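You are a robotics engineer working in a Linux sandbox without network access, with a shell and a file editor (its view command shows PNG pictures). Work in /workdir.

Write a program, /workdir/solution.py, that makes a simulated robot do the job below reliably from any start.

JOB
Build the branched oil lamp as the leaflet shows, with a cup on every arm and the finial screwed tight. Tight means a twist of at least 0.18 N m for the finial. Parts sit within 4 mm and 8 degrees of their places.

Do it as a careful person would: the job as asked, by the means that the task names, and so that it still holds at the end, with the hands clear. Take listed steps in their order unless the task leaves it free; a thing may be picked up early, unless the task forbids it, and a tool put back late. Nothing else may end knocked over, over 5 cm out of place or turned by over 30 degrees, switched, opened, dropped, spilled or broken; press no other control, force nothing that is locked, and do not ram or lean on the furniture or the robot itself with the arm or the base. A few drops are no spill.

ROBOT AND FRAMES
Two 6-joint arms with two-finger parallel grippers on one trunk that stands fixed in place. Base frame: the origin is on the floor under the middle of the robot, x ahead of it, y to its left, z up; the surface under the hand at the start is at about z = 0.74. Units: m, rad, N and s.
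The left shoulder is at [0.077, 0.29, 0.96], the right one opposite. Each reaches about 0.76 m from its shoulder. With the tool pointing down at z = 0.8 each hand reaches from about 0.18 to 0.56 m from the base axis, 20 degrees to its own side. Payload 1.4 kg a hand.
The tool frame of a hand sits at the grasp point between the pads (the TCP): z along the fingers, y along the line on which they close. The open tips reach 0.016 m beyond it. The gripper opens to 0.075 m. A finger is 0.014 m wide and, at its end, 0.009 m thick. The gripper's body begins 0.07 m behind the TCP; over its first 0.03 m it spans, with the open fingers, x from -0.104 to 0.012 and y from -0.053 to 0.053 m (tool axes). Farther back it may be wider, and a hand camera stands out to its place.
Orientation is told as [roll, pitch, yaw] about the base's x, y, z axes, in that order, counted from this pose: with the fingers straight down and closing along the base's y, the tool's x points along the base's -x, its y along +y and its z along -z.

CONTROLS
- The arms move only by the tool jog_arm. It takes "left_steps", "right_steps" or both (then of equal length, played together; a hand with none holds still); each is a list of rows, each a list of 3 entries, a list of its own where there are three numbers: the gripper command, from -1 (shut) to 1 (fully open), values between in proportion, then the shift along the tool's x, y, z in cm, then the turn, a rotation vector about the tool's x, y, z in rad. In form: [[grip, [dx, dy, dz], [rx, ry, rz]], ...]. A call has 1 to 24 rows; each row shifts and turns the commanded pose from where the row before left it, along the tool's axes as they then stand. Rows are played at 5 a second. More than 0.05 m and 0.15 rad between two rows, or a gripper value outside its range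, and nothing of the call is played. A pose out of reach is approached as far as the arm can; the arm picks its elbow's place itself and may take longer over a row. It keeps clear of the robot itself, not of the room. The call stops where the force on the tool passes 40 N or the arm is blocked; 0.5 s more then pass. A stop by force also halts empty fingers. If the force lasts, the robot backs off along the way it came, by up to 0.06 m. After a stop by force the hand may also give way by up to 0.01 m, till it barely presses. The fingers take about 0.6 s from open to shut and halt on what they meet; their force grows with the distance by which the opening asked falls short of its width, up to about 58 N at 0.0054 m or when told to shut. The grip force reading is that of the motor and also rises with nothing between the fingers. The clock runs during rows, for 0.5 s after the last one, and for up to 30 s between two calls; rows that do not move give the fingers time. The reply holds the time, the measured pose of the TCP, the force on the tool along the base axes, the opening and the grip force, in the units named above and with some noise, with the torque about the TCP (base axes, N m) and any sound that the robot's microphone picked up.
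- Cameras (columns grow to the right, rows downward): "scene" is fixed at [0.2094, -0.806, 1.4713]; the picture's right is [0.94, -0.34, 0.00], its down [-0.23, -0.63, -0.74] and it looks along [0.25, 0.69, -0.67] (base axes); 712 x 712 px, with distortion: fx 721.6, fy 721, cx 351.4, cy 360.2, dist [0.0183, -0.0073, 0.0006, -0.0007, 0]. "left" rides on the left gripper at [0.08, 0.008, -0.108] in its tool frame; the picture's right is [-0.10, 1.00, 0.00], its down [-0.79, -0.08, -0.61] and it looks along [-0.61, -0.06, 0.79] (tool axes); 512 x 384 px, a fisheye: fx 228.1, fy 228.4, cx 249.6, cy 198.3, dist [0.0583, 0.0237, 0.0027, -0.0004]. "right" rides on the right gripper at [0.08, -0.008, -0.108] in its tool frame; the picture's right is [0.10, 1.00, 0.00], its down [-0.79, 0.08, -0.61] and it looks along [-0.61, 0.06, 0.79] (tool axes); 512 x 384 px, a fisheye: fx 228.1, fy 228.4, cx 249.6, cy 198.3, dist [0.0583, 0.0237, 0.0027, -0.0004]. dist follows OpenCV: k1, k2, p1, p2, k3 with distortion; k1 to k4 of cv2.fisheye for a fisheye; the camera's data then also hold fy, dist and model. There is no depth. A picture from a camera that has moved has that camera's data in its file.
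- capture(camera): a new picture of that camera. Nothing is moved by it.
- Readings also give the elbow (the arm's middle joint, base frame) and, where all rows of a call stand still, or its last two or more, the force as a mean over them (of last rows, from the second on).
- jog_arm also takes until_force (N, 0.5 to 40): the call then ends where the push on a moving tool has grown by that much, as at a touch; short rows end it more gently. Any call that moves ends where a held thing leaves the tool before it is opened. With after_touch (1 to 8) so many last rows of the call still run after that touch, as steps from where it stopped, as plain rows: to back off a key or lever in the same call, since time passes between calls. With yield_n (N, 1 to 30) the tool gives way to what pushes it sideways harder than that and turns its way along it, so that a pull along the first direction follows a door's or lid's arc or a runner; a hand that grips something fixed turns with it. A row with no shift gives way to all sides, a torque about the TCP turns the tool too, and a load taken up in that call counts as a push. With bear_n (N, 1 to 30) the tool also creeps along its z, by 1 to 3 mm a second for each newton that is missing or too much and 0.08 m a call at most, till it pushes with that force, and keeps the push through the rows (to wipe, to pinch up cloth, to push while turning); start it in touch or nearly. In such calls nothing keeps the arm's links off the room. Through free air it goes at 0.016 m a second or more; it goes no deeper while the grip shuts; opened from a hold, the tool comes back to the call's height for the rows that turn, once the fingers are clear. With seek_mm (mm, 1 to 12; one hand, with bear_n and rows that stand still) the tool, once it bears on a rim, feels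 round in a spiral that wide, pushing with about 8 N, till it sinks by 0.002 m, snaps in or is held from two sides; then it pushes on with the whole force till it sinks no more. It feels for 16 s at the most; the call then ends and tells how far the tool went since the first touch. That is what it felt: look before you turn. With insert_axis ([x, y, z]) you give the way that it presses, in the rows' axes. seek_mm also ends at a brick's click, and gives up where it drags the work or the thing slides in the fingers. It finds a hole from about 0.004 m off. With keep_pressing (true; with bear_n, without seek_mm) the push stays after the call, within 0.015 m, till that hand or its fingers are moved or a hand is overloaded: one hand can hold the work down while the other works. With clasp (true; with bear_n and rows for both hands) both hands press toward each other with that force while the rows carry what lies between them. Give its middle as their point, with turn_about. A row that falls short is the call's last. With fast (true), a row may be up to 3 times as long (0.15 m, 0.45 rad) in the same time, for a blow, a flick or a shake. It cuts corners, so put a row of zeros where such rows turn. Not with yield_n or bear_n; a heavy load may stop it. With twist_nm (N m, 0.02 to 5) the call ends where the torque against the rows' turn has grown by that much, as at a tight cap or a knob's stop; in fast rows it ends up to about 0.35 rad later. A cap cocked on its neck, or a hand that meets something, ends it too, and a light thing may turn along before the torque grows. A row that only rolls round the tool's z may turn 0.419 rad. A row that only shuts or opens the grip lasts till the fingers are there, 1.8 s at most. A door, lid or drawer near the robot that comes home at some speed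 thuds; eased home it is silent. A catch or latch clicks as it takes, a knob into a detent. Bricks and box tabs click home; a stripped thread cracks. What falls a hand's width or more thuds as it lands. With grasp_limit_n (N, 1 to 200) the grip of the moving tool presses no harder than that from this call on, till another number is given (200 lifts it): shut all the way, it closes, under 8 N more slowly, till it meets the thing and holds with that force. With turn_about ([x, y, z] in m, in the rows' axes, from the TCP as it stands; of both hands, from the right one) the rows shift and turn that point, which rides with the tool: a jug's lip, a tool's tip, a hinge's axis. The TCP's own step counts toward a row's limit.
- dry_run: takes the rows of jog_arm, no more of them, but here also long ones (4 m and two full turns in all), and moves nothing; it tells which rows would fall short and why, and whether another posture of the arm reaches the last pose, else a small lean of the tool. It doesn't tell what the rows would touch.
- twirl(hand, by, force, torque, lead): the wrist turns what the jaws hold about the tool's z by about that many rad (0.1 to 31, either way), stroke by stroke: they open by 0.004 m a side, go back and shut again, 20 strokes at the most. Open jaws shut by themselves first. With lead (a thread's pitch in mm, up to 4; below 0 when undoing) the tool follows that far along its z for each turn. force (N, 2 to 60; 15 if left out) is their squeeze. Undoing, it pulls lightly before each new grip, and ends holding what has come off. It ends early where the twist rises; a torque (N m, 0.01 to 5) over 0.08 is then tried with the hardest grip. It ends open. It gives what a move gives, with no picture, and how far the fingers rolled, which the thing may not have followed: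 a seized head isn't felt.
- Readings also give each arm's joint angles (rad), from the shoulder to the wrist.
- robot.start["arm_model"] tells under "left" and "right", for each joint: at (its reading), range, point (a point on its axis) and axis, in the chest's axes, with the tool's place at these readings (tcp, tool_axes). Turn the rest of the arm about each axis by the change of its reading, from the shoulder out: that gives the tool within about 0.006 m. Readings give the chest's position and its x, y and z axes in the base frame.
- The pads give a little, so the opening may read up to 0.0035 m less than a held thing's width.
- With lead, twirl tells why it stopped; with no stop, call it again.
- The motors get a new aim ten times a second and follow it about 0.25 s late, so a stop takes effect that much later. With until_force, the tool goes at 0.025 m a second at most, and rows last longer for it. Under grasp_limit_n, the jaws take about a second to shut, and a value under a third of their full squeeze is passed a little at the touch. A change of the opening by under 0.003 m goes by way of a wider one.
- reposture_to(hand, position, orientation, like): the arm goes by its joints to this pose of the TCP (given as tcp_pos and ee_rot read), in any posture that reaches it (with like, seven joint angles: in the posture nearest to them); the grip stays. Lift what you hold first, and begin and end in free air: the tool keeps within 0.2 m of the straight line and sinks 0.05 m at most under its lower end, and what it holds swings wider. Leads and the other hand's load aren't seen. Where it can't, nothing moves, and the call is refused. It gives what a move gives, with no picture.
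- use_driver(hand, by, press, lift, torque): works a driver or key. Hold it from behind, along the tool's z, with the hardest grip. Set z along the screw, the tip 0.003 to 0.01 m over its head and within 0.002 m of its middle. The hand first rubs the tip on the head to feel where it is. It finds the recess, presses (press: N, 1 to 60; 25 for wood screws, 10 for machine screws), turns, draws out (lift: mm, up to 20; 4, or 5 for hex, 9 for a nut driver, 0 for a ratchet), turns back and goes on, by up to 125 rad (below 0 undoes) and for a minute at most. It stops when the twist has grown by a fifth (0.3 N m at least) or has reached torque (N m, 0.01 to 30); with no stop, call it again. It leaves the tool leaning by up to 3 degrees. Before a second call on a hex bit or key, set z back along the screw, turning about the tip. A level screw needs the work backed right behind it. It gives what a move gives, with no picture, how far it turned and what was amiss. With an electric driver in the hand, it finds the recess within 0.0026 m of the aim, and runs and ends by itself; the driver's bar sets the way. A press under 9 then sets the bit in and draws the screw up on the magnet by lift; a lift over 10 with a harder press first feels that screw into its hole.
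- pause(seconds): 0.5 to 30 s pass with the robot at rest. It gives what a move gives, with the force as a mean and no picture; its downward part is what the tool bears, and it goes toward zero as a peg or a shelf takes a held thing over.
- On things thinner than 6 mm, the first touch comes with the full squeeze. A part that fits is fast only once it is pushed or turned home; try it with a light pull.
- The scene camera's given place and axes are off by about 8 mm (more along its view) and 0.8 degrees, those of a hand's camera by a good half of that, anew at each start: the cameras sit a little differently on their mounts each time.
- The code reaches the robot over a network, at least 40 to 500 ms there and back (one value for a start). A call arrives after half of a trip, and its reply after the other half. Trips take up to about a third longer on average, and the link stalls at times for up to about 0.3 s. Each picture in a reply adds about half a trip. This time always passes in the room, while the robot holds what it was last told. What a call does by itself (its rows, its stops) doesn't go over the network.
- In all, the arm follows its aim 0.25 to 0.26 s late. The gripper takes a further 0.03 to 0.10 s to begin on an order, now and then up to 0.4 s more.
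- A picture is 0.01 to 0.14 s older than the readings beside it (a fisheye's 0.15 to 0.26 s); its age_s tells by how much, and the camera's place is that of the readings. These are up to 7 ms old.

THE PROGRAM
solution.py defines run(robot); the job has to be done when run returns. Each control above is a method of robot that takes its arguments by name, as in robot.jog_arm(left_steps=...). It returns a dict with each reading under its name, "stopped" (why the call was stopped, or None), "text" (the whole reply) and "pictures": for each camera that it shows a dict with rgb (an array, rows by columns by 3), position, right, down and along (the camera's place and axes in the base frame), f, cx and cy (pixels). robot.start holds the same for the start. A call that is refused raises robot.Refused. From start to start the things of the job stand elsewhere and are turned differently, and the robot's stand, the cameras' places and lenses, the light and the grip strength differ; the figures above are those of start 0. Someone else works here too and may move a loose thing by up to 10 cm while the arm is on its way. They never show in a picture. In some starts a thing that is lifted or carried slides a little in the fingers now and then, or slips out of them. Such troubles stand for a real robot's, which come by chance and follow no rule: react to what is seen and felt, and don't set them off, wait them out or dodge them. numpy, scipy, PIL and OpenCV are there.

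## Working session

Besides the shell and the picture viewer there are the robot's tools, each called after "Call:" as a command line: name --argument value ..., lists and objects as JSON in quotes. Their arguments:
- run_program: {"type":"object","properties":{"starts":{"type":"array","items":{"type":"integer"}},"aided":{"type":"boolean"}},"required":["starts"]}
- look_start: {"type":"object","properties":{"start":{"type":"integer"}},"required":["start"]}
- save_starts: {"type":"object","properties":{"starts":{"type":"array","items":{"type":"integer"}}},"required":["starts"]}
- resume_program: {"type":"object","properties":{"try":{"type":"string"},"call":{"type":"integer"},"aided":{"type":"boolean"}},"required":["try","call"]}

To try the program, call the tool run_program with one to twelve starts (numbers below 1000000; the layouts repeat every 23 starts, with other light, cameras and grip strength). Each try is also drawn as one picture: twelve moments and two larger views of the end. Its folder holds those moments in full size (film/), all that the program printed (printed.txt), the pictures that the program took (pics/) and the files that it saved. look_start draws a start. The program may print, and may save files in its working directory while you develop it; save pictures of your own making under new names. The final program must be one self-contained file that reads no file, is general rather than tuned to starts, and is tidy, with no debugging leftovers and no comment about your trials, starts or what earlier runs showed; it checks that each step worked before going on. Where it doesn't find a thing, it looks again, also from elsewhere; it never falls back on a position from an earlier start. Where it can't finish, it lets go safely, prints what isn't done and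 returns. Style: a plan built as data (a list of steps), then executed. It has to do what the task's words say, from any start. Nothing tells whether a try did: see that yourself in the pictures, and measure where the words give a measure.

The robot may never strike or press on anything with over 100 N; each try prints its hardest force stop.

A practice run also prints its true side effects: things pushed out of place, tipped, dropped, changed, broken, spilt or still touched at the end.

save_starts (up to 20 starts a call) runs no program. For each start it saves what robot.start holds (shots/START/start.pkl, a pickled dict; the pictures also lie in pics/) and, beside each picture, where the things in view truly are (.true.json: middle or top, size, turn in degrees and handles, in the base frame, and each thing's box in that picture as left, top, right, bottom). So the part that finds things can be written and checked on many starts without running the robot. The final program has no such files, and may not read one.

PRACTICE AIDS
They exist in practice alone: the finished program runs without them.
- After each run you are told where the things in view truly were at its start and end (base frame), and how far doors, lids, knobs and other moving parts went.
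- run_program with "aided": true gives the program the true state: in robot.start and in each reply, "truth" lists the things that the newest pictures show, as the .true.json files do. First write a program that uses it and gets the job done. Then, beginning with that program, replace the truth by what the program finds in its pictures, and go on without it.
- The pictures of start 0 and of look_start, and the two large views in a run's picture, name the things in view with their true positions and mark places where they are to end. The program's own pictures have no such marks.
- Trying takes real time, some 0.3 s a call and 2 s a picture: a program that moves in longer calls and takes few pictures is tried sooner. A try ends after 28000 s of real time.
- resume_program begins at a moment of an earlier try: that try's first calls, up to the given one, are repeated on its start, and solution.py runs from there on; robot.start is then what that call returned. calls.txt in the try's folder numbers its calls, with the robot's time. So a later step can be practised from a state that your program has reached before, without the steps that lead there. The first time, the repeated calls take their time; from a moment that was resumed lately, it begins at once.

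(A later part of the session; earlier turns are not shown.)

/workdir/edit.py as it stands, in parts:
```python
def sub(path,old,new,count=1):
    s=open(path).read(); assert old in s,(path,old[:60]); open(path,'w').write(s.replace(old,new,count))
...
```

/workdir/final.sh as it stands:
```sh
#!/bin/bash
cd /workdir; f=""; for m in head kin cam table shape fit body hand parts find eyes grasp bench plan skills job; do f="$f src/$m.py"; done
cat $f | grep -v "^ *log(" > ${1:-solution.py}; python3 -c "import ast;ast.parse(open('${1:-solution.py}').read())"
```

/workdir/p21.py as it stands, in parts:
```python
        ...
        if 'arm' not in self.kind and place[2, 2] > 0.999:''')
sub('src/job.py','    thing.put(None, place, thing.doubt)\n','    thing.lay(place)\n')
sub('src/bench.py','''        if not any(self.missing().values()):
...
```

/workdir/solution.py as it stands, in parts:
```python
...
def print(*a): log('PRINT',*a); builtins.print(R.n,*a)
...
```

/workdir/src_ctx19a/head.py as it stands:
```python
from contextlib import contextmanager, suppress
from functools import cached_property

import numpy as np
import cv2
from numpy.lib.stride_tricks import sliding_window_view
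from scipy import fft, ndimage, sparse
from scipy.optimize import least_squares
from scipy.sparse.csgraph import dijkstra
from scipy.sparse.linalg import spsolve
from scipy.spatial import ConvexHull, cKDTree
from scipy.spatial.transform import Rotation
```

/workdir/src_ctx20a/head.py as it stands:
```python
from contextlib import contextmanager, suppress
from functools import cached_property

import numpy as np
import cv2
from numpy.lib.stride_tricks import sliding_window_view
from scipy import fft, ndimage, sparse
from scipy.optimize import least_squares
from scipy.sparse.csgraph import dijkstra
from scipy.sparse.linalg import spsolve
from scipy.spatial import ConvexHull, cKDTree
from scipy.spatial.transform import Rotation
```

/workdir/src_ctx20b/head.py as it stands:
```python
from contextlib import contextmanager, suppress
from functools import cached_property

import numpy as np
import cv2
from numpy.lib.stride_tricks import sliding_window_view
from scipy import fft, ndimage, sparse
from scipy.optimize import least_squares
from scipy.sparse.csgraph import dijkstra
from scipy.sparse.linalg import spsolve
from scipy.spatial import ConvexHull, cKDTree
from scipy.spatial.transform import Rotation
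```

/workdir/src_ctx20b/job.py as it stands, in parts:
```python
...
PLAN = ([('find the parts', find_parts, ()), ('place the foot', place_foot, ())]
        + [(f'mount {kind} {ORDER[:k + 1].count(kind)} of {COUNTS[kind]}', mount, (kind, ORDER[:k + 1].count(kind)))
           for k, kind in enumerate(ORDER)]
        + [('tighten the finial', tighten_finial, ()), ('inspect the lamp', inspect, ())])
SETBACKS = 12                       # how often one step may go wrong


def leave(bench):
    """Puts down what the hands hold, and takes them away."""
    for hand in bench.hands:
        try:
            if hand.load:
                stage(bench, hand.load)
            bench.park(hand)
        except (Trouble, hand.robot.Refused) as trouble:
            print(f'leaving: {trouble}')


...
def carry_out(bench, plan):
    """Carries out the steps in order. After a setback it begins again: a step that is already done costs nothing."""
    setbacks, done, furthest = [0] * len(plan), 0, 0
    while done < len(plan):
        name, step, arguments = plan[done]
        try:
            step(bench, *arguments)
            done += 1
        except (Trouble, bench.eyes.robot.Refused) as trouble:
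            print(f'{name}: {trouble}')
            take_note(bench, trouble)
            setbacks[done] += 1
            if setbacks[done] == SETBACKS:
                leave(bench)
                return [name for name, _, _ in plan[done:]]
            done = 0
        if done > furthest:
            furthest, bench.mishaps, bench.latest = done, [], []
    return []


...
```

View /workdir/v/a.png

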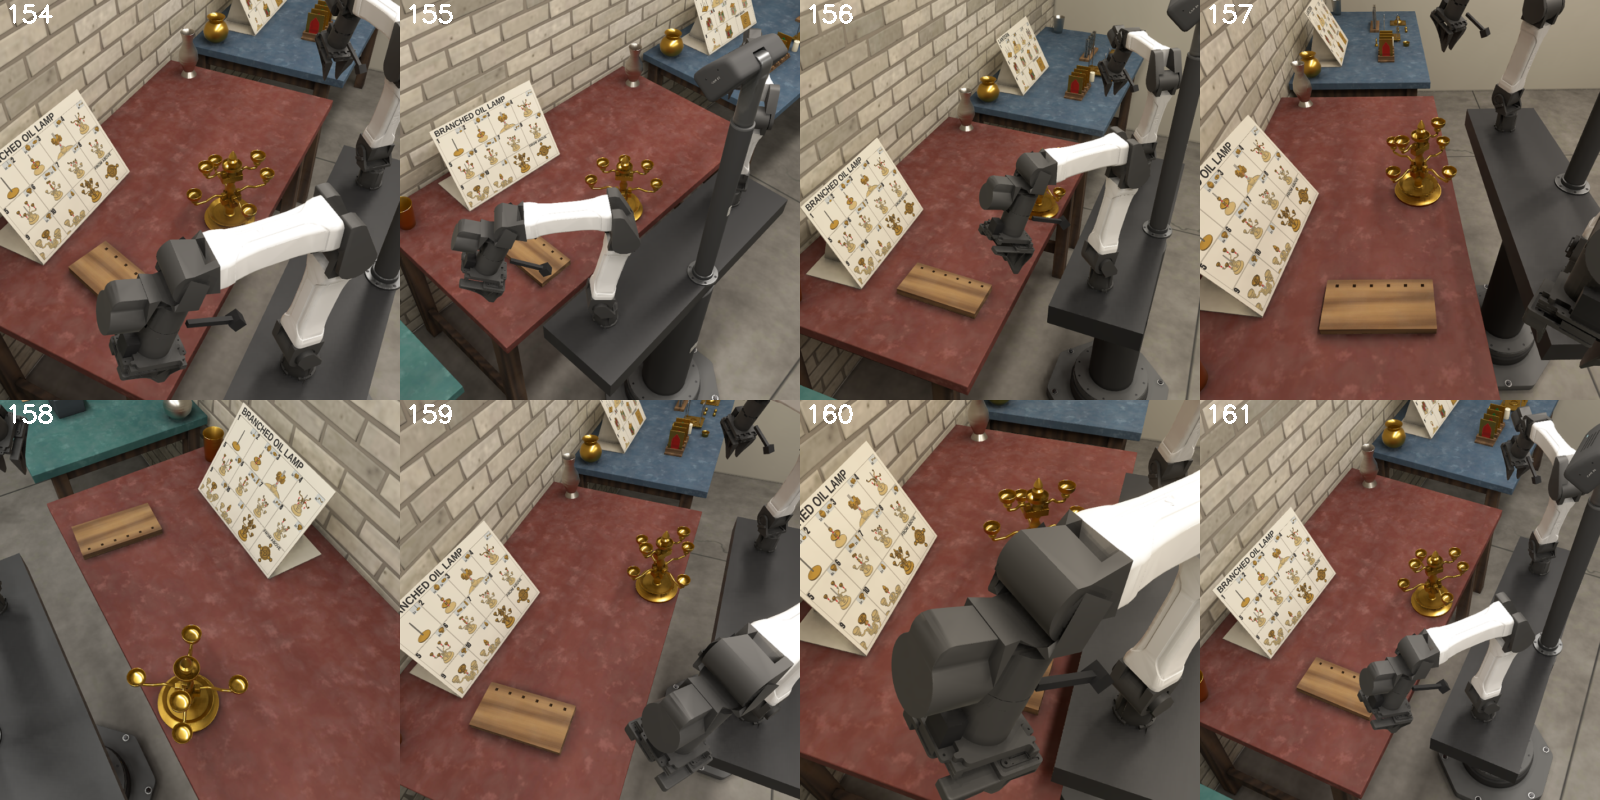

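View /workdir/v/m.png

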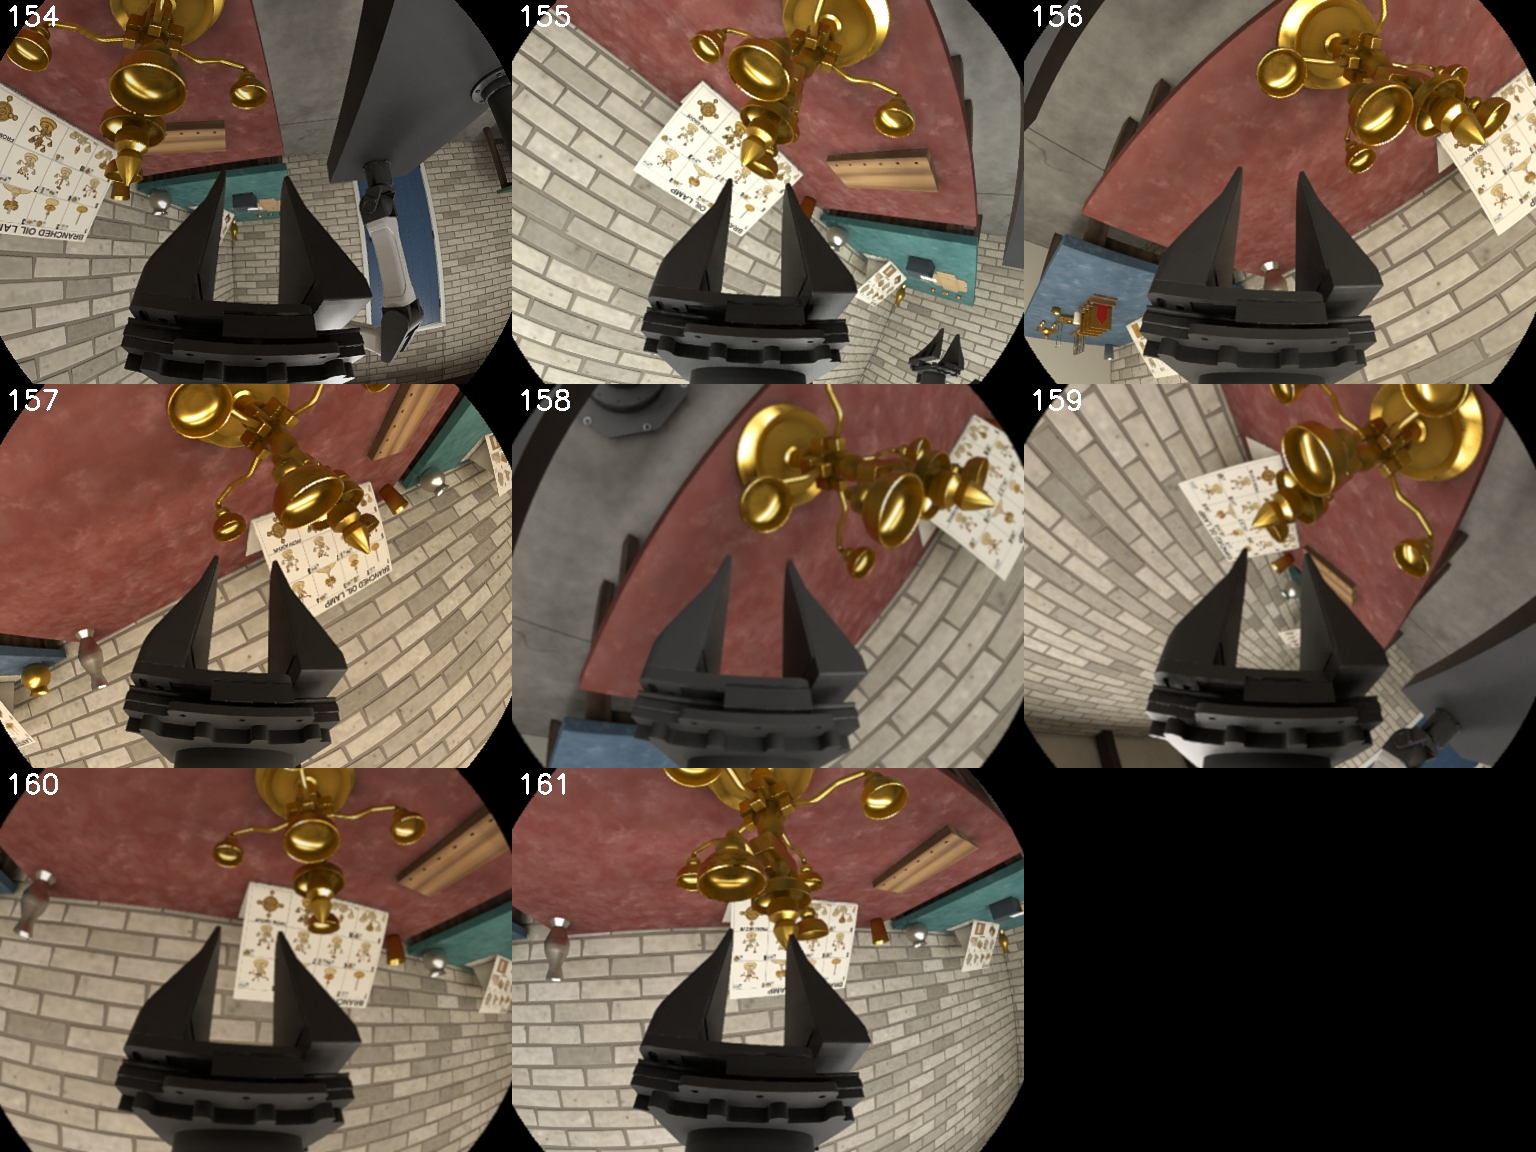

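```bash
cd /workdir && ./final.sh && cp solution.py final_ctx20.py && python3 - <<'E'
import ast,re,collections,builtins
s=open('solution.py').read(); t=ast.parse(s)
words=collections.Counter(re.findall(r'[A-Za-z_]\w*',s))
defs=[n.name for n in ast.walk(t) if isinstance(n,(ast.FunctionDef,ast.ClassDef))]
names={n.id for n in ast.walk(t) if isinstance(n,ast.Name) and isinstance(n.ctx,ast.Store)}
attrs={n.attr for n in ast.walk(t) if isinstance(n,ast.Attribute) and isinstance(n.ctx,ast.Store)}
imps={a.asname or a.name for n in ast.walk(t) if isinstance(n,(ast.Import,ast.ImportFrom)) for a in n.names}
print('used once',[w for w in set(defs)|names|attrs|imps if words[w]<2])
args={a.arg for n in ast.walk(t) if isinstance(n,ast.arguments) for a in n.args+n.kwonlyargs+[x for x in (n.vararg,n.kwarg) if x]}
exc={n.name for n in ast.walk(t) if isinstance(n,ast.ExceptHandler)}
print('undefined',{n.id for n in ast.walk(t) if isinstance(n,ast.Name)}-set(defs)-names-imps-args-exc-set(dir(builtins)))
for f in ast.walk(t):
    if isinstance(f,ast.FunctionDef):
        st={n.id for n in ast.walk(f) if isinstance(n,ast.Name) and isinstance(n.ctx,ast.Store)}|{a.arg for a in f.args.args}
        ld={n.id for n in ast.walk(f) if isinstance(n,ast.Name) and isinstance(n.ctx,ast.Load)}
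        if st-ld-{'_','self'}: print('unused in',f.name,st-ld-{'_','self'})
print(max(map(len,s.split('\n'))))
E
grep -n "#" solution.py | sed 's/.*# //' | grep -v "^---" | cut -c1-130; grep -n "print(" solution.py; grep -niE "\b(trial|tried on|earlier run|start [0-9]|truth|debug|todo)\b" solution.py
```

```text
used once ['__len__']
undefined set()
unused in thread {'watchers'}
unused in screw {'watchers'}
125
tool axes with the fingers straight down
how far (pixels) a whole shape may lie off its guess
how far (pixels) edges are sought, round by round, from a poor first guess
the same, if the first round sweeps the whole shape over the picture
what the shoulders stand on
how far the hand moves for a turn of each joint
how far each joint may stick off its aim
N m per rad
a dying shake brings the joints to their aims
after a stop, only the readings tell the command
N
its ends are alike: the nearer is its top
from above, with a lean that keeps the wrist off its stops
an arm's thin disc is easily missed, most of all from its flat side
nor should that disc hide the peg from the hand's camera
held by its ends, it is harder to line up
where a lamp that was moved may have its rod
the newest pinch, and those after which a step went wrong
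how much wider than a part the fingers open to let it go
how far the wrist turns the finial in one go
how far before a grasp the careful moves begin
the rod must not stand between the fingers
how far the lamp slides to and fro while it is turned
grip forces
how much of the lamp's weight a hand takes, within its payload
in case it hangs between the fingers
how far above its host a part is lined up
how far (rad) a hub is dragged back when the finial is tightened
where to try, round the aim
the bowl hides most of the rod
how far it sinks for each rad, and in all
twists, as they are read: the joints' friction is in them
how often one step may go wrong
3084:            print(f'leaving: {trouble}')
3106:            print(f'{name}: {trouble}')
3120:    print('Not done: ' + ', '.join(undone) if undone else 'The lamp is built.')
```

```bash
cd /workdir && export OMP_NUM_THREADS=1; head -3 src/head.py; python3 - <<'E'
from edit import sub
s=open('src/head.py').read()
open('src/head.py','w').write('''"""Builds the branched oil lamp.

The hand cameras chart the table, and find each part by fitting its shape to their pictures. The steps in PLAN, at the end
of this file, then slide the foot to a handy place and mount the parts in the leaflet's order. Each step is checked by
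sight and by feel; after a setback, the parts are looked for again and the work goes on from what is there.
"""
'''+s)
sub('src/job.py',"        except (Trouble, hand.robot.Refused) as trouble:","        except (*SNAGS, hand.robot.Refused) as trouble:")
sub('src/job.py',"        except (Trouble, bench.eyes.robot.Refused) as trouble:","        except (*SNAGS, bench.eyes.robot.Refused) as trouble:")
sub('src/job.py',"SETBACKS = 12                       # how often one step may go wrong\n","SETBACKS = 12                       # how often one step may go wrong\nSNAGS = Trouble, ValueError         # a fit that breaks down on a poor picture is a setback too\n")
E
./final.sh && awk 'length>125' solution.py; head -8 solution.py; tail -50 solution.py; python3 -c "
import importlib.util as u; s=u.spec_from_file_location('s','solution.py'); m=u.module_from_spec(s); s.loader.exec_module(m); print([p[0] for p in m.PLAN])"; cp solution.py final_ctx20.py; rm -rf src_ctx20c; cp -r src src_ctx20c
```

```text
from contextlib import contextmanager, suppress
from functools import cached_property

"""Builds the branched oil lamp.

The hand cameras chart the table, and find each part by fitting its shape to their pictures. The steps in PLAN, at the end
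of this file, then slide the foot to a handy place and mount the parts in the leaflet's order. Each step is checked by
sight and by feel; after a setback, the parts are looked for again and the work goes on from what is there.
"""
from contextlib import contextmanager, suppress
from functools import cached_property
        + [('tighten the finial', tighten_finial, ()), ('inspect the lamp', inspect, ())])
SETBACKS = 12                       # how often one step may go wrong
SNAGS = Trouble, ValueError         # a fit that breaks down on a poor picture is a setback too


def leave(bench):
    """Puts down what the hands hold, and takes them away."""
    for hand in bench.hands:
        try:
            if hand.load:
                stage(bench, hand.load)
            bench.park(hand)
        except (*SNAGS, hand.robot.Refused) as trouble:
            print(f'leaving: {trouble}')


def take_note(bench, trouble):
    """Draws the lessons from a setback. A hold that has seen two of them is not trusted any more."""
    if isinstance(trouble, Slip):
        bench.lose(trouble.thing)
    bench.mishaps, bench.latest = bench.mishaps + bench.latest, []
    for hand in bench.hands:
        hand.mishaps += 1
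        hand.sure = hand.sure and hand.mishaps < 2


def carry_out(bench, plan):
    """Carries out the steps in order. After a setback it begins again: a step that is already done costs nothing."""
    setbacks, done, furthest = [0] * len(plan), 0, 0
    while done < len(plan):
        name, step, arguments = plan[done]
        try:
            step(bench, *arguments)
            done += 1
        except (*SNAGS, bench.eyes.robot.Refused) as trouble:
            print(f'{name}: {trouble}')
            take_note(bench, trouble)
            setbacks[done] += 1
            if setbacks[done] == SETBACKS:
                leave(bench)
                return [name for name, _, _ in plan[done:]]
            done = 0
        if done > furthest:
            furthest, bench.mishaps, bench.latest = done, [], []
    return []


def run(robot):
    undone = carry_out(Bench(robot), PLAN)
    print('Not done: ' + ', '.join(undone) if undone else 'The lamp is built.')
['find the parts', 'place the foot', 'mount dish 1 of 1', 'mount short baluster 1 of 1', 'mount cross hub 1 of 1', 'mount long arm 1 of 4', 'mount long arm 2 of 4', 'mount long arm 3 of 4', 'mount long arm 4 of 4', 'mount cup 1 of 6', 'mount cup 2 of 6', 'mount cup 3 of 6', 'mount cup 4 of 6', 'mount tall baluster 1 of 1', 'mount straight hub 1 of 1', 'mount short arm 1 of 2', 'mount short arm 2 of 2', 'mount cup 5 of 6', 'mount cup 6 of 6', 'mount bowl 1 of 1', 'mount finial 1 of 1', 'tighten the finial', 'inspect the lamp']
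```

Call:
run_program --starts '[162,163,164,165,166,167,168,169]'

```text
start 162: the program ran to its end; ended at 2760 s after 1188 calls; force stops 0; side effects: none; picture: runs/035_start162/film.png
truly, at the start (base frame, m): lamp foot middle [0.44, -0.14, 0.849], turned -90.0 degrees; drip dish middle [0.627, -0.325, 0.751], turned -115.0 degrees; short baluster middle [0.643, -0.158, 0.755], turned 70.0 degrees; cross hub middle [0.3, -0.182, 0.749], turned 168.0 degrees; long lamp arm middle [0.321, 0.376, 0.747], turned -8.0 degrees; oil cup middle [0.315, -0.029, 0.754], turned 34.0 degrees; long lamp arm middle [0.445, 0.028, 0.747], turned 88.0 degrees; oil cup middle [0.368, 0.054, 0.754], turned -140.0 degrees; long lamp arm middle [0.626, 0.013, 0.748], turned 88.0 degrees; oil cup middle [0.489, -0.296, 0.754], turned -36.0 degrees; long lamp arm middle [0.413, 0.226, 0.769], turned 88.0 degrees; oil cup middle [0.574, -0.15, 0.754], turned -69.0 degrees; tall baluster middle [0.361, -0.415, 0.77], turned 123.0 degrees; straight hub middle [0.335, -0.362, 0.749], turned -179.0 degrees; short lamp arm middle [0.453, 0.206, 0.77], turned 88.0 degrees; oil cup middle [0.53, 0.009, 0.754], turned 58.0 degrees
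truly, at the end (base frame, m): lamp foot middle [0.364, -0.114, 0.849], turned -40.0 degrees; drip dish middle [0.364, -0.113, 0.775], turned -24.0 degrees; short baluster middle [0.364, -0.114, 0.801], turned 88.0 degrees; cross hub middle [0.364, -0.114, 0.825], turned -129.0 degrees; long lamp arm middle [0.313, -0.072, 0.841], turned 141.0 degrees; oil cup middle [0.318, -0.168, 0.949], turned 37.0 degrees; long lamp arm middle [0.322, -0.165, 0.841], turned -129.0 degrees; oil cup middle [0.296, -0.197, 0.87], turned 152.0 degrees; long lamp arm middle [0.415, -0.155, 0.841], turned -39.0 degrees; oil cup middle [0.432, -0.03, 0.87], turned 6.0 degrees; long lamp arm middle [0.405, -0.062, 0.841], turned 51.0 degrees; oil cup middle [0.448, -0.181, 0.87], turned -87.0 degrees; tall baluster middle [0.364, -0.113, 0.864], turned 114.0 degrees; straight hub middle [0.364, -0.114, 0.903], turned -130.0 degrees; short lamp arm middle [0.394, -0.077, 0.92], turned 50.0 degrees; oil cup middle [0.28, -0.045, 0.87], turned 24.0 degrees
mount cross hub 1 of 1: the cross hub is not where it was
mount long arm 3 of 4: the long arm slipped out of the fingers
The lamp is built.

start 163: the program ran to its end; ended at 2842 s after 1153 calls; force stops 0; side effects: none; picture: runs/035_start163/film.png
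truly, at the start (base frame, m): lamp foot middle [0.362, -0.101, 0.849], turned -87.0 degrees; drip dish middle [0.554, -0.332, 0.751], turned 58.0 degrees; short baluster middle [0.314, -0.243, 0.755], turned 55.0 degrees; cross hub middle [0.318, -0.412, 0.749], turned 168.0 degrees; long lamp arm middle [0.283, 0.074, 0.747], turned -122.0 degrees; oil cup middle [0.445, 0.053, 0.754], turned 115.0 degrees; long lamp arm middle [0.203, 0.229, 0.74], turned -9.0 degrees; oil cup middle [0.593, 0.335, 0.754], turned 13.0 degrees; long lamp arm middle [0.304, 0.419, 0.748], turned -3.0 degrees; oil cup middle [0.503, -0.182, 0.754], turned 4.0 degrees; long lamp arm middle [0.583, 0.21, 0.747], turned -170.0 degrees; oil cup middle [0.275, 0.142, 0.754], turned -179.0 degrees; tall baluster middle [0.586, -0.115, 0.77], turned 108.0 degrees; straight hub middle [0.285, -0.543, 0.749], turned 158.0 degrees; short lamp arm middle [0.601, 0.061, 0.747], turned -122.0 degrees; oil cup middle [0.439, 0.138, 0.754], turned -168.0 degrees
truly, at the end (base frame, m): lamp foot middle [0.364, -0.108, 0.849], turned -52.0 degrees; drip dish middle [0.364, -0.107, 0.775], turned 71.0 degrees; short baluster middle [0.364, -0.107, 0.801], turned 74.0 degrees; cross hub middle [0.364, -0.107, 0.825], turned -141.0 degrees; long lamp arm middle [0.323, -0.056, 0.841], turned 129.0 degrees; oil cup middle [0.432, -0.192, 0.87], turned 95.0 degrees; long lamp arm middle [0.313, -0.149, 0.841], turned -141.0 degrees; oil cup middle [0.421, -0.066, 0.949], turned -27.0 degrees; long lamp arm middle [0.415, -0.066, 0.841], turned 39.0 degrees; oil cup middle [0.28, -0.175, 0.87], turned -7.0 degrees; long lamp arm middle [0.405, -0.159, 0.841], turned -51.0 degrees; oil cup middle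 [0.307, -0.149, 0.949], turned 150.0 degrees; tall baluster middle [0.364, -0.107, 0.864], turned 70.0 degrees; straight hub middle [0.364, -0.107, 0.903], turned -144.0 degrees; short lamp arm middle [0.326, -0.135, 0.92], turned -144.0 degrees; oil cup middle [0.448, -0.04, 0.87], turned 173.0 degrees
The lamp is built.

start 164: the program ran to its end; ended at 3324 s after 1410 calls; force stops 4, the hardest at 40 N; side effects: none; picture: runs/035_start164/film.png
truly, at the start (base frame, m): lamp foot middle [0.395, -0.114, 0.849], turned 152.0 degrees; drip dish middle [0.586, -0.287, 0.751], turned 76.0 degrees; short baluster middle [0.583, -0.167, 0.755], turned 65.0 degrees; cross hub middle [0.485, -0.563, 0.749], turned 38.0 degrees; long lamp arm middle [0.349, 0.231, 0.747], turned 101.0 degrees; oil cup middle [0.536, -0.017, 0.754], turned -11.0 degrees; long lamp arm middle [0.418, 0.295, 0.769], turned 96.0 degrees; oil cup middle [0.383, 0.072, 0.754], turned 163.0 degrees; long lamp arm middle [0.628, 0.147, 0.747], turned 64.0 degrees; oil cup middle [0.655, -0.086, 0.754], turned 14.0 degrees; long lamp arm middle [0.659, 0.008, 0.748], turned 55.0 degrees; oil cup middle [0.473, 0.062, 0.754], turned -150.0 degrees; tall baluster middle [0.347, -0.424, 0.77], turned -124.0 degrees; straight hub middle [0.617, -0.458, 0.749], turned 96.0 degrees; short lamp arm middle [0.353, 0.414, 0.747], turned -115.0 degrees; oil cup middle [0.654, 0.329, 0.754], turned 111.0 degrees
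truly, at the end (base frame, m): lamp foot middle [0.368, -0.098, 0.849], turned -140.0 degrees; drip dish middle [0.369, -0.097, 0.775], turned 134.0 degrees; short baluster middle [0.368, -0.098, 0.801], turned 140.0 degrees; cross hub middle [0.368, -0.098, 0.825], turned -50.0 degrees; long lamp arm middle [0.326, -0.048, 0.841], turned 130.0 degrees; oil cup middle [0.438, -0.18, 0.87], turned -34.0 degrees; long lamp arm middle [0.318, -0.14, 0.841], turned -140.0 degrees; oil cup middle [0.287, -0.168, 0.87], turned 136.0 degrees; long lamp arm middle [0.418, -0.055, 0.841], turned 40.0 degrees; oil cup middle [0.451, -0.028, 0.87], turned 21.0 degrees; long lamp arm middle [0.411, -0.148, 0.841], turned -50.0 degrees; oil cup middle [0.299, -0.016, 0.87], turned 172.0 degrees; tall baluster middle [0.369, -0.098, 0.864], turned -41.0 degrees; straight hub middle [0.368, -0.098, 0.903], turned -142.0 degrees; short lamp arm middle [0.331, -0.127, 0.92], turned -142.0 degrees; oil cup middle [0.312, -0.141, 0.949], turned 46.0 degrees
mount long arm 2 of 4: the long arm does not sit in the fingers as it should
mount straight hub 1 of 1: the right hand was held up
mount straight hub 1 of 1: the straight hub does not sit in the fingers as it should
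mount finial 1 of 1: the finial does not sit in the fingers as it should
The lamp is built.

start 165: the program ran to its end; ended at 2825 s after 1137 calls; force stops 0; side effects: none; picture: runs/035_start165/film.png
truly, at the start (base frame, m): lamp foot middle [0.527, 0.03, 0.849], turned -106.0 degrees; drip dish middle [0.703, -0.151, 0.751], turned 105.0 degrees; short baluster middle [0.362, -0.207, 0.755], turned 133.0 degrees; cross hub middle [0.734, -0.363, 0.749], turned -1.0 degrees; long lamp arm middle [0.374, 0.408, 0.769], turned 91.0 degrees; oil cup middle [0.543, 0.159, 0.754], turned 173.0 degrees; long lamp arm middle [0.414, 0.409, 0.769], turned 91.0 degrees; oil cup middle [0.63, 0.196, 0.754], turned -112.0 degrees; long lamp arm middle [0.454, 0.409, 0.769], turned 91.0 degrees; oil cup middle [0.337, 0.143, 0.754], turned 97.0 degrees; long lamp arm middle [0.592, 0.285, 0.747], turned 10.0 degrees; oil cup middle [0.487, 0.239, 0.754], turned -6.0 degrees; tall baluster middle [0.457, -0.15, 0.77], turned -58.0 degrees; straight hub middle [0.373, -0.063, 0.749], turned 19.0 degrees; short lamp arm middle [0.412, 0.24, 0.747], turned 6.0 degrees; oil cup middle [0.364, 0.055, 0.754], turned -108.0 degrees
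truly, at the end (base frame, m): lamp foot middle [0.361, -0.107, 0.849], turned -126.0 degrees; drip dish middle [0.361, -0.106, 0.775], turned 102.0 degrees; short baluster middle [0.361, -0.106, 0.801], turned -52.0 degrees; cross hub middle [0.361, -0.107, 0.825], turned 54.0 degrees; long lamp arm middle [0.4, -0.054, 0.841], turned 54.0 degrees; oil cup middle [0.425, -0.02, 0.87], turned 163.0 degrees; long lamp arm middle [0.322, -0.16, 0.841], turned -126.0 degrees; oil cup middle [0.322, -0.165, 0.949], turned -146.0 degrees; long lamp arm middle [0.308, -0.068, 0.841], turned 144.0 degrees; oil cup middle [0.274, -0.043, 0.87], turned 42.0 degrees; long lamp arm middle [0.414, -0.146, 0.841], turned -36.0 degrees; oil cup middle [0.401, -0.048, 0.949], turned -46.0 degrees; tall baluster middle [0.362, -0.107, 0.864], turned -49.0 degrees; straight hub middle [0.361, -0.107, 0.903], turned -124.0 degrees; short lamp arm middle [0.388, -0.068, 0.92], turned 56.0 degrees; oil cup middle [0.298, -0.193, 0.87], turned -138.0 degrees
mount long arm 3 of 4: the long arm slipped out of the fingers
The lamp is built.

start 166: the program ran to its end; ended at 3269 s after 1221 calls; force stops 0; side effects: none; picture: runs/035_start166/film.png
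truly, at the start (base frame, m): lamp foot middle [0.543, -0.008, 0.849], turned -147.0 degrees; drip dish middle [0.591, -0.283, 0.751], turned 33.0 degrees; short baluster middle [0.403, -0.077, 0.755], turned -14.0 degrees; cross hub middle [0.534, -0.436, 0.749], turned -172.0 degrees; long lamp arm middle [0.341, 0.304, 0.747], turned 117.0 degrees; oil cup middle [0.379, -0.162, 0.754], turned 14.0 degrees; long lamp arm middle [0.354, 0.239, 0.747], turned -17.0 degrees; oil cup middle [0.315, -0.021, 0.754], turned 89.0 degrees; long lamp arm middle [0.403, 0.456, 0.748], turned 54.0 degrees; oil cup middle [0.51, 0.16, 0.754], turned -98.0 degrees; long lamp arm middle [0.656, 0.19, 0.747], turned 55.0 degrees; oil cup middle [0.675, 0.318, 0.754], turned 154.0 degrees; tall baluster middle [0.661, -0.453, 0.77], turned -77.0 degrees; straight hub middle [0.412, -0.385, 0.749], turned 98.0 degrees; short lamp arm middle [0.608, 0.137, 0.747], turned 164.0 degrees; oil cup middle [0.62, -0.153, 0.754], turned -18.0 degrees
truly, at the end (base frame, m): lamp foot middle [0.362, -0.114, 0.849], turned 140.0 degrees; drip dish middle [0.362, -0.113, 0.775], turned 101.0 degrees; short baluster middle [0.362, -0.113, 0.801], turned -5.0 degrees; cross hub middle [0.361, -0.114, 0.825], turned -129.0 degrees; long lamp arm middle [0.31, -0.073, 0.841], turned 141.0 degrees; oil cup middle [0.315, -0.166, 0.949], turned -1.0 degrees; long lamp arm middle [0.413, -0.155, 0.841], turned -39.0 degrees; oil cup middle [0.277, -0.046, 0.87], turned 81.0 degrees; long lamp arm middle [0.403, -0.062, 0.841], turned 51.0 degrees; oil cup middle [0.429, -0.03, 0.87], turned -120.0 degrees; long lamp arm middle [0.321, -0.165, 0.841], turned -129.0 degrees; oil cup middle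 [0.409, -0.061, 0.949], turned 106.0 degrees; tall baluster middle [0.362, -0.114, 0.864], turned -25.0 degrees; straight hub middle [0.362, -0.114, 0.903], turned -132.0 degrees; short lamp arm middle [0.33, -0.149, 0.92], turned -132.0 degrees; oil cup middle [0.446, -0.181, 0.87], turned -47.0 degrees
The lamp is built.

start 167: the program ran to its end; ended at 2983 s after 1208 calls; force stops 0; side effects: none; picture: runs/035_start167/film.png
truly, at the start (base frame, m): lamp foot middle [0.438, -0.133, 0.849], turned -66.0 degrees; drip dish middle [0.69, -0.317, 0.751], turned -65.0 degrees; short baluster middle [0.448, -0.581, 0.755], turned -71.0 degrees; cross hub middle [0.463, -0.405, 0.749], turned 4.0 degrees; long lamp arm middle [0.633, 0.363, 0.747], turned -36.0 degrees; oil cup middle [0.484, 0.011, 0.754], turned 30.0 degrees; long lamp arm middle [0.386, 0.43, 0.747], turned -42.0 degrees; oil cup middle [0.363, 0.118, 0.754], turned 34.0 degrees; long lamp arm middle [0.621, -0.078, 0.748], turned 30.0 degrees; oil cup middle [0.592, 0.12, 0.754], turned 69.0 degrees; long lamp arm middle [0.349, 0.218, 0.747], turned 123.0 degrees; oil cup middle [0.333, 0.01, 0.754], turned 176.0 degrees; tall baluster middle [0.354, -0.344, 0.77], turned 79.0 degrees; straight hub middle [0.344, -0.41, 0.749], turned 138.0 degrees; short lamp arm middle [0.513, 0.098, 0.747], turned 178.0 degrees; oil cup middle [0.401, 0.017, 0.754], turned 30.0 degrees
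truly, at the end (base frame, m): lamp foot middle [0.371, -0.107, 0.849], turned -45.0 degrees; drip dish middle [0.372, -0.107, 0.775], turned 7.0 degrees; short baluster middle [0.371, -0.108, 0.801], turned 39.0 degrees; cross hub middle [0.371, -0.108, 0.825], turned 42.0 degrees; long lamp arm middle [0.322, -0.152, 0.841], turned -138.0 degrees; oil cup middle [0.291, -0.18, 0.87], turned 29.0 degrees; long lamp arm middle [0.326, -0.059, 0.841], turned 132.0 degrees; oil cup middle [0.298, -0.028, 0.87], turned -4.0 degrees; long lamp arm middle [0.419, -0.063, 0.841], turned 42.0 degrees; oil cup middle [0.444, -0.187, 0.87], turned -12.0 degrees; long lamp arm middle [0.415, -0.156, 0.841], turned -48.0 degrees; oil cup middle [0.319, -0.155, 0.949], turned 173.0 degrees; tall baluster middle [0.371, -0.107, 0.864], turned 167.0 degrees; straight hub middle [0.371, -0.107, 0.903], turned -137.0 degrees; short lamp arm middle [0.405, -0.075, 0.92], turned 43.0 degrees; oil cup middle [0.45, -0.034, 0.87], turned 26.0 degrees
The lamp is built.

start 168: the program ran to its end; ended at 2849 s after 1189 calls; force stops 0; side effects: none; picture: runs/035_start168/film.png
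truly, at the start (base frame, m): lamp foot middle [0.324, -0.118, 0.849], turned -80.0 degrees; drip dish middle [0.614, -0.269, 0.751], turned 72.0 degrees; short baluster middle [0.283, -0.429, 0.755], turned 166.0 degrees; cross hub middle [0.657, -0.503, 0.749], turned 69.0 degrees; long lamp arm middle [0.308, 0.106, 0.747], turned 130.0 degrees; oil cup middle [0.401, 0.035, 0.754], turned 58.0 degrees; long lamp arm middle [0.466, 0.117, 0.747], turned -158.0 degrees; oil cup middle [0.606, -0.066, 0.754], turned -84.0 degrees; long lamp arm middle [0.43, 0.363, 0.753], turned -6.0 degrees; oil cup middle [0.269, 0.296, 0.754], turned 76.0 degrees; long lamp arm middle [0.588, 0.262, 0.748], turned 98.0 degrees; oil cup middle [0.496, -0.18, 0.754], turned 19.0 degrees; tall baluster middle [0.484, -0.275, 0.77], turned 5.0 degrees; straight hub middle [0.325, -0.31, 0.749], turned -134.0 degrees; short lamp arm middle [0.64, 0.142, 0.747], turned 176.0 degrees; oil cup middle [0.605, -0.148, 0.754], turned 18.0 degrees
truly, at the end (base frame, m): lamp foot middle [0.35, -0.109, 0.849], turned -40.0 degrees; drip dish middle [0.35, -0.109, 0.775], turned 115.0 degrees; short baluster middle [0.35, -0.109, 0.801], turned -112.0 degrees; cross hub middle [0.35, -0.109, 0.825], turned 138.0 degrees; long lamp arm middle [0.399, -0.153, 0.841], turned -42.0 degrees; oil cup middle [0.27, -0.036, 0.87], turned 62.0 degrees; long lamp arm middle [0.301, -0.065, 0.841], turned 138.0 degrees; oil cup middle [0.397, -0.056, 0.949], turned -98.0 degrees; long lamp arm middle [0.394, -0.06, 0.841], turned 48.0 degrees; oil cup middle [0.303, -0.162, 0.949], turned 91.0 degrees; long lamp arm middle [0.306, -0.158, 0.841], turned -132.0 degrees; oil cup middle [0.278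, -0.189, 0.87], turned 37.0 degrees; tall baluster middle [0.351, -0.109, 0.864], turned 45.0 degrees; straight hub middle [0.35, -0.109, 0.903], turned -132.0 degrees; short lamp arm middle [0.382, -0.074, 0.92], turned 48.0 degrees; oil cup middle [0.423, -0.029, 0.87], turned 21.0 degrees
mount tall baluster 1 of 1: the finial is not where it was
The lamp is built.

start 169: the program ran to its end; ended at 2888 s after 1177 calls; force stops 0; side effects: none; picture: runs/035_start169/film.png
truly, at the start (base frame, m): lamp foot middle [0.342, -0.154, 0.849], turned -94.0 degrees; drip dish middle [0.528, -0.263, 0.751], turned 159.0 degrees; short baluster middle [0.465, -0.137, 0.755], turned -165.0 degrees; cross hub middle [0.384, -0.334, 0.749], turned 129.0 degrees; long lamp arm middle [0.297, 0.283, 0.766], turned 62.0 degrees; oil cup middle [0.34, -0.021, 0.754], turned -57.0 degrees; long lamp arm middle [0.567, 0.052, 0.747], turned 118.0 degrees; oil cup middle [0.315, 0.053, 0.754], turned -21.0 degrees; long lamp arm middle [0.576, 0.385, 0.747], turned -134.0 degrees; oil cup middle [0.415, -0.006, 0.754], turned -103.0 degrees; long lamp arm middle [0.555, 0.168, 0.748], turned 0.0 degrees; oil cup middle [0.416, 0.064, 0.754], turned -75.0 degrees; tall baluster middle [0.291, -0.438, 0.77], turned -2.0 degrees; straight hub middle [0.379, -0.457, 0.749], turned 171.0 degrees; short lamp arm middle [0.551, -0.058, 0.747], turned -162.0 degrees; oil cup middle [0.313, 0.172, 0.754], turned 169.0 degrees
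truly, at the end (base frame, m): lamp foot middle [0.379, -0.103, 0.849], turned -132.0 degrees; drip dish middle [0.38, -0.102, 0.775], turned -126.0 degrees; short baluster middle [0.38, -0.102, 0.801], turned 4.0 degrees; cross hub middle [0.379, -0.103, 0.825], turned -43.0 degrees; long lamp arm middle [0.334, -0.15, 0.841], turned -133.0 degrees; oil cup middle [0.453, -0.024, 0.87], turned -47.0 degrees; long lamp arm middle [0.427, -0.148, 0.841], turned -43.0 degrees; long lamp arm middle [0.331, -0.057, 0.841], turned 137.0 degrees; oil cup middle [0.428, -0.052, 0.949], turned -99.0 degrees; long lamp arm middle [0.424, -0.055, 0.841], turned 47.0 degrees; oil cup middle [0.458, -0.176, 0.87], turned -123.0 degrees; tall baluster middle [0.379, -0.102, 0.864], turned 108.0 degrees; straight hub middle [0.379, -0.103, 0.903], turned -134.0 degrees; short lamp arm middle [0.346, -0.137, 0.92], turned -134.0 degrees; oil cup middle [0.33, -0.154, 0.949], turned 134.0 degrees; short lamp arm middle [0.412, -0.069, 0.92], turned 46.0 degrees
mount tall baluster 1 of 1: the tall baluster slipped out of the fingers
mount short arm 2 of 2: the short arm slipped out of the fingers
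The lamp is built.
```

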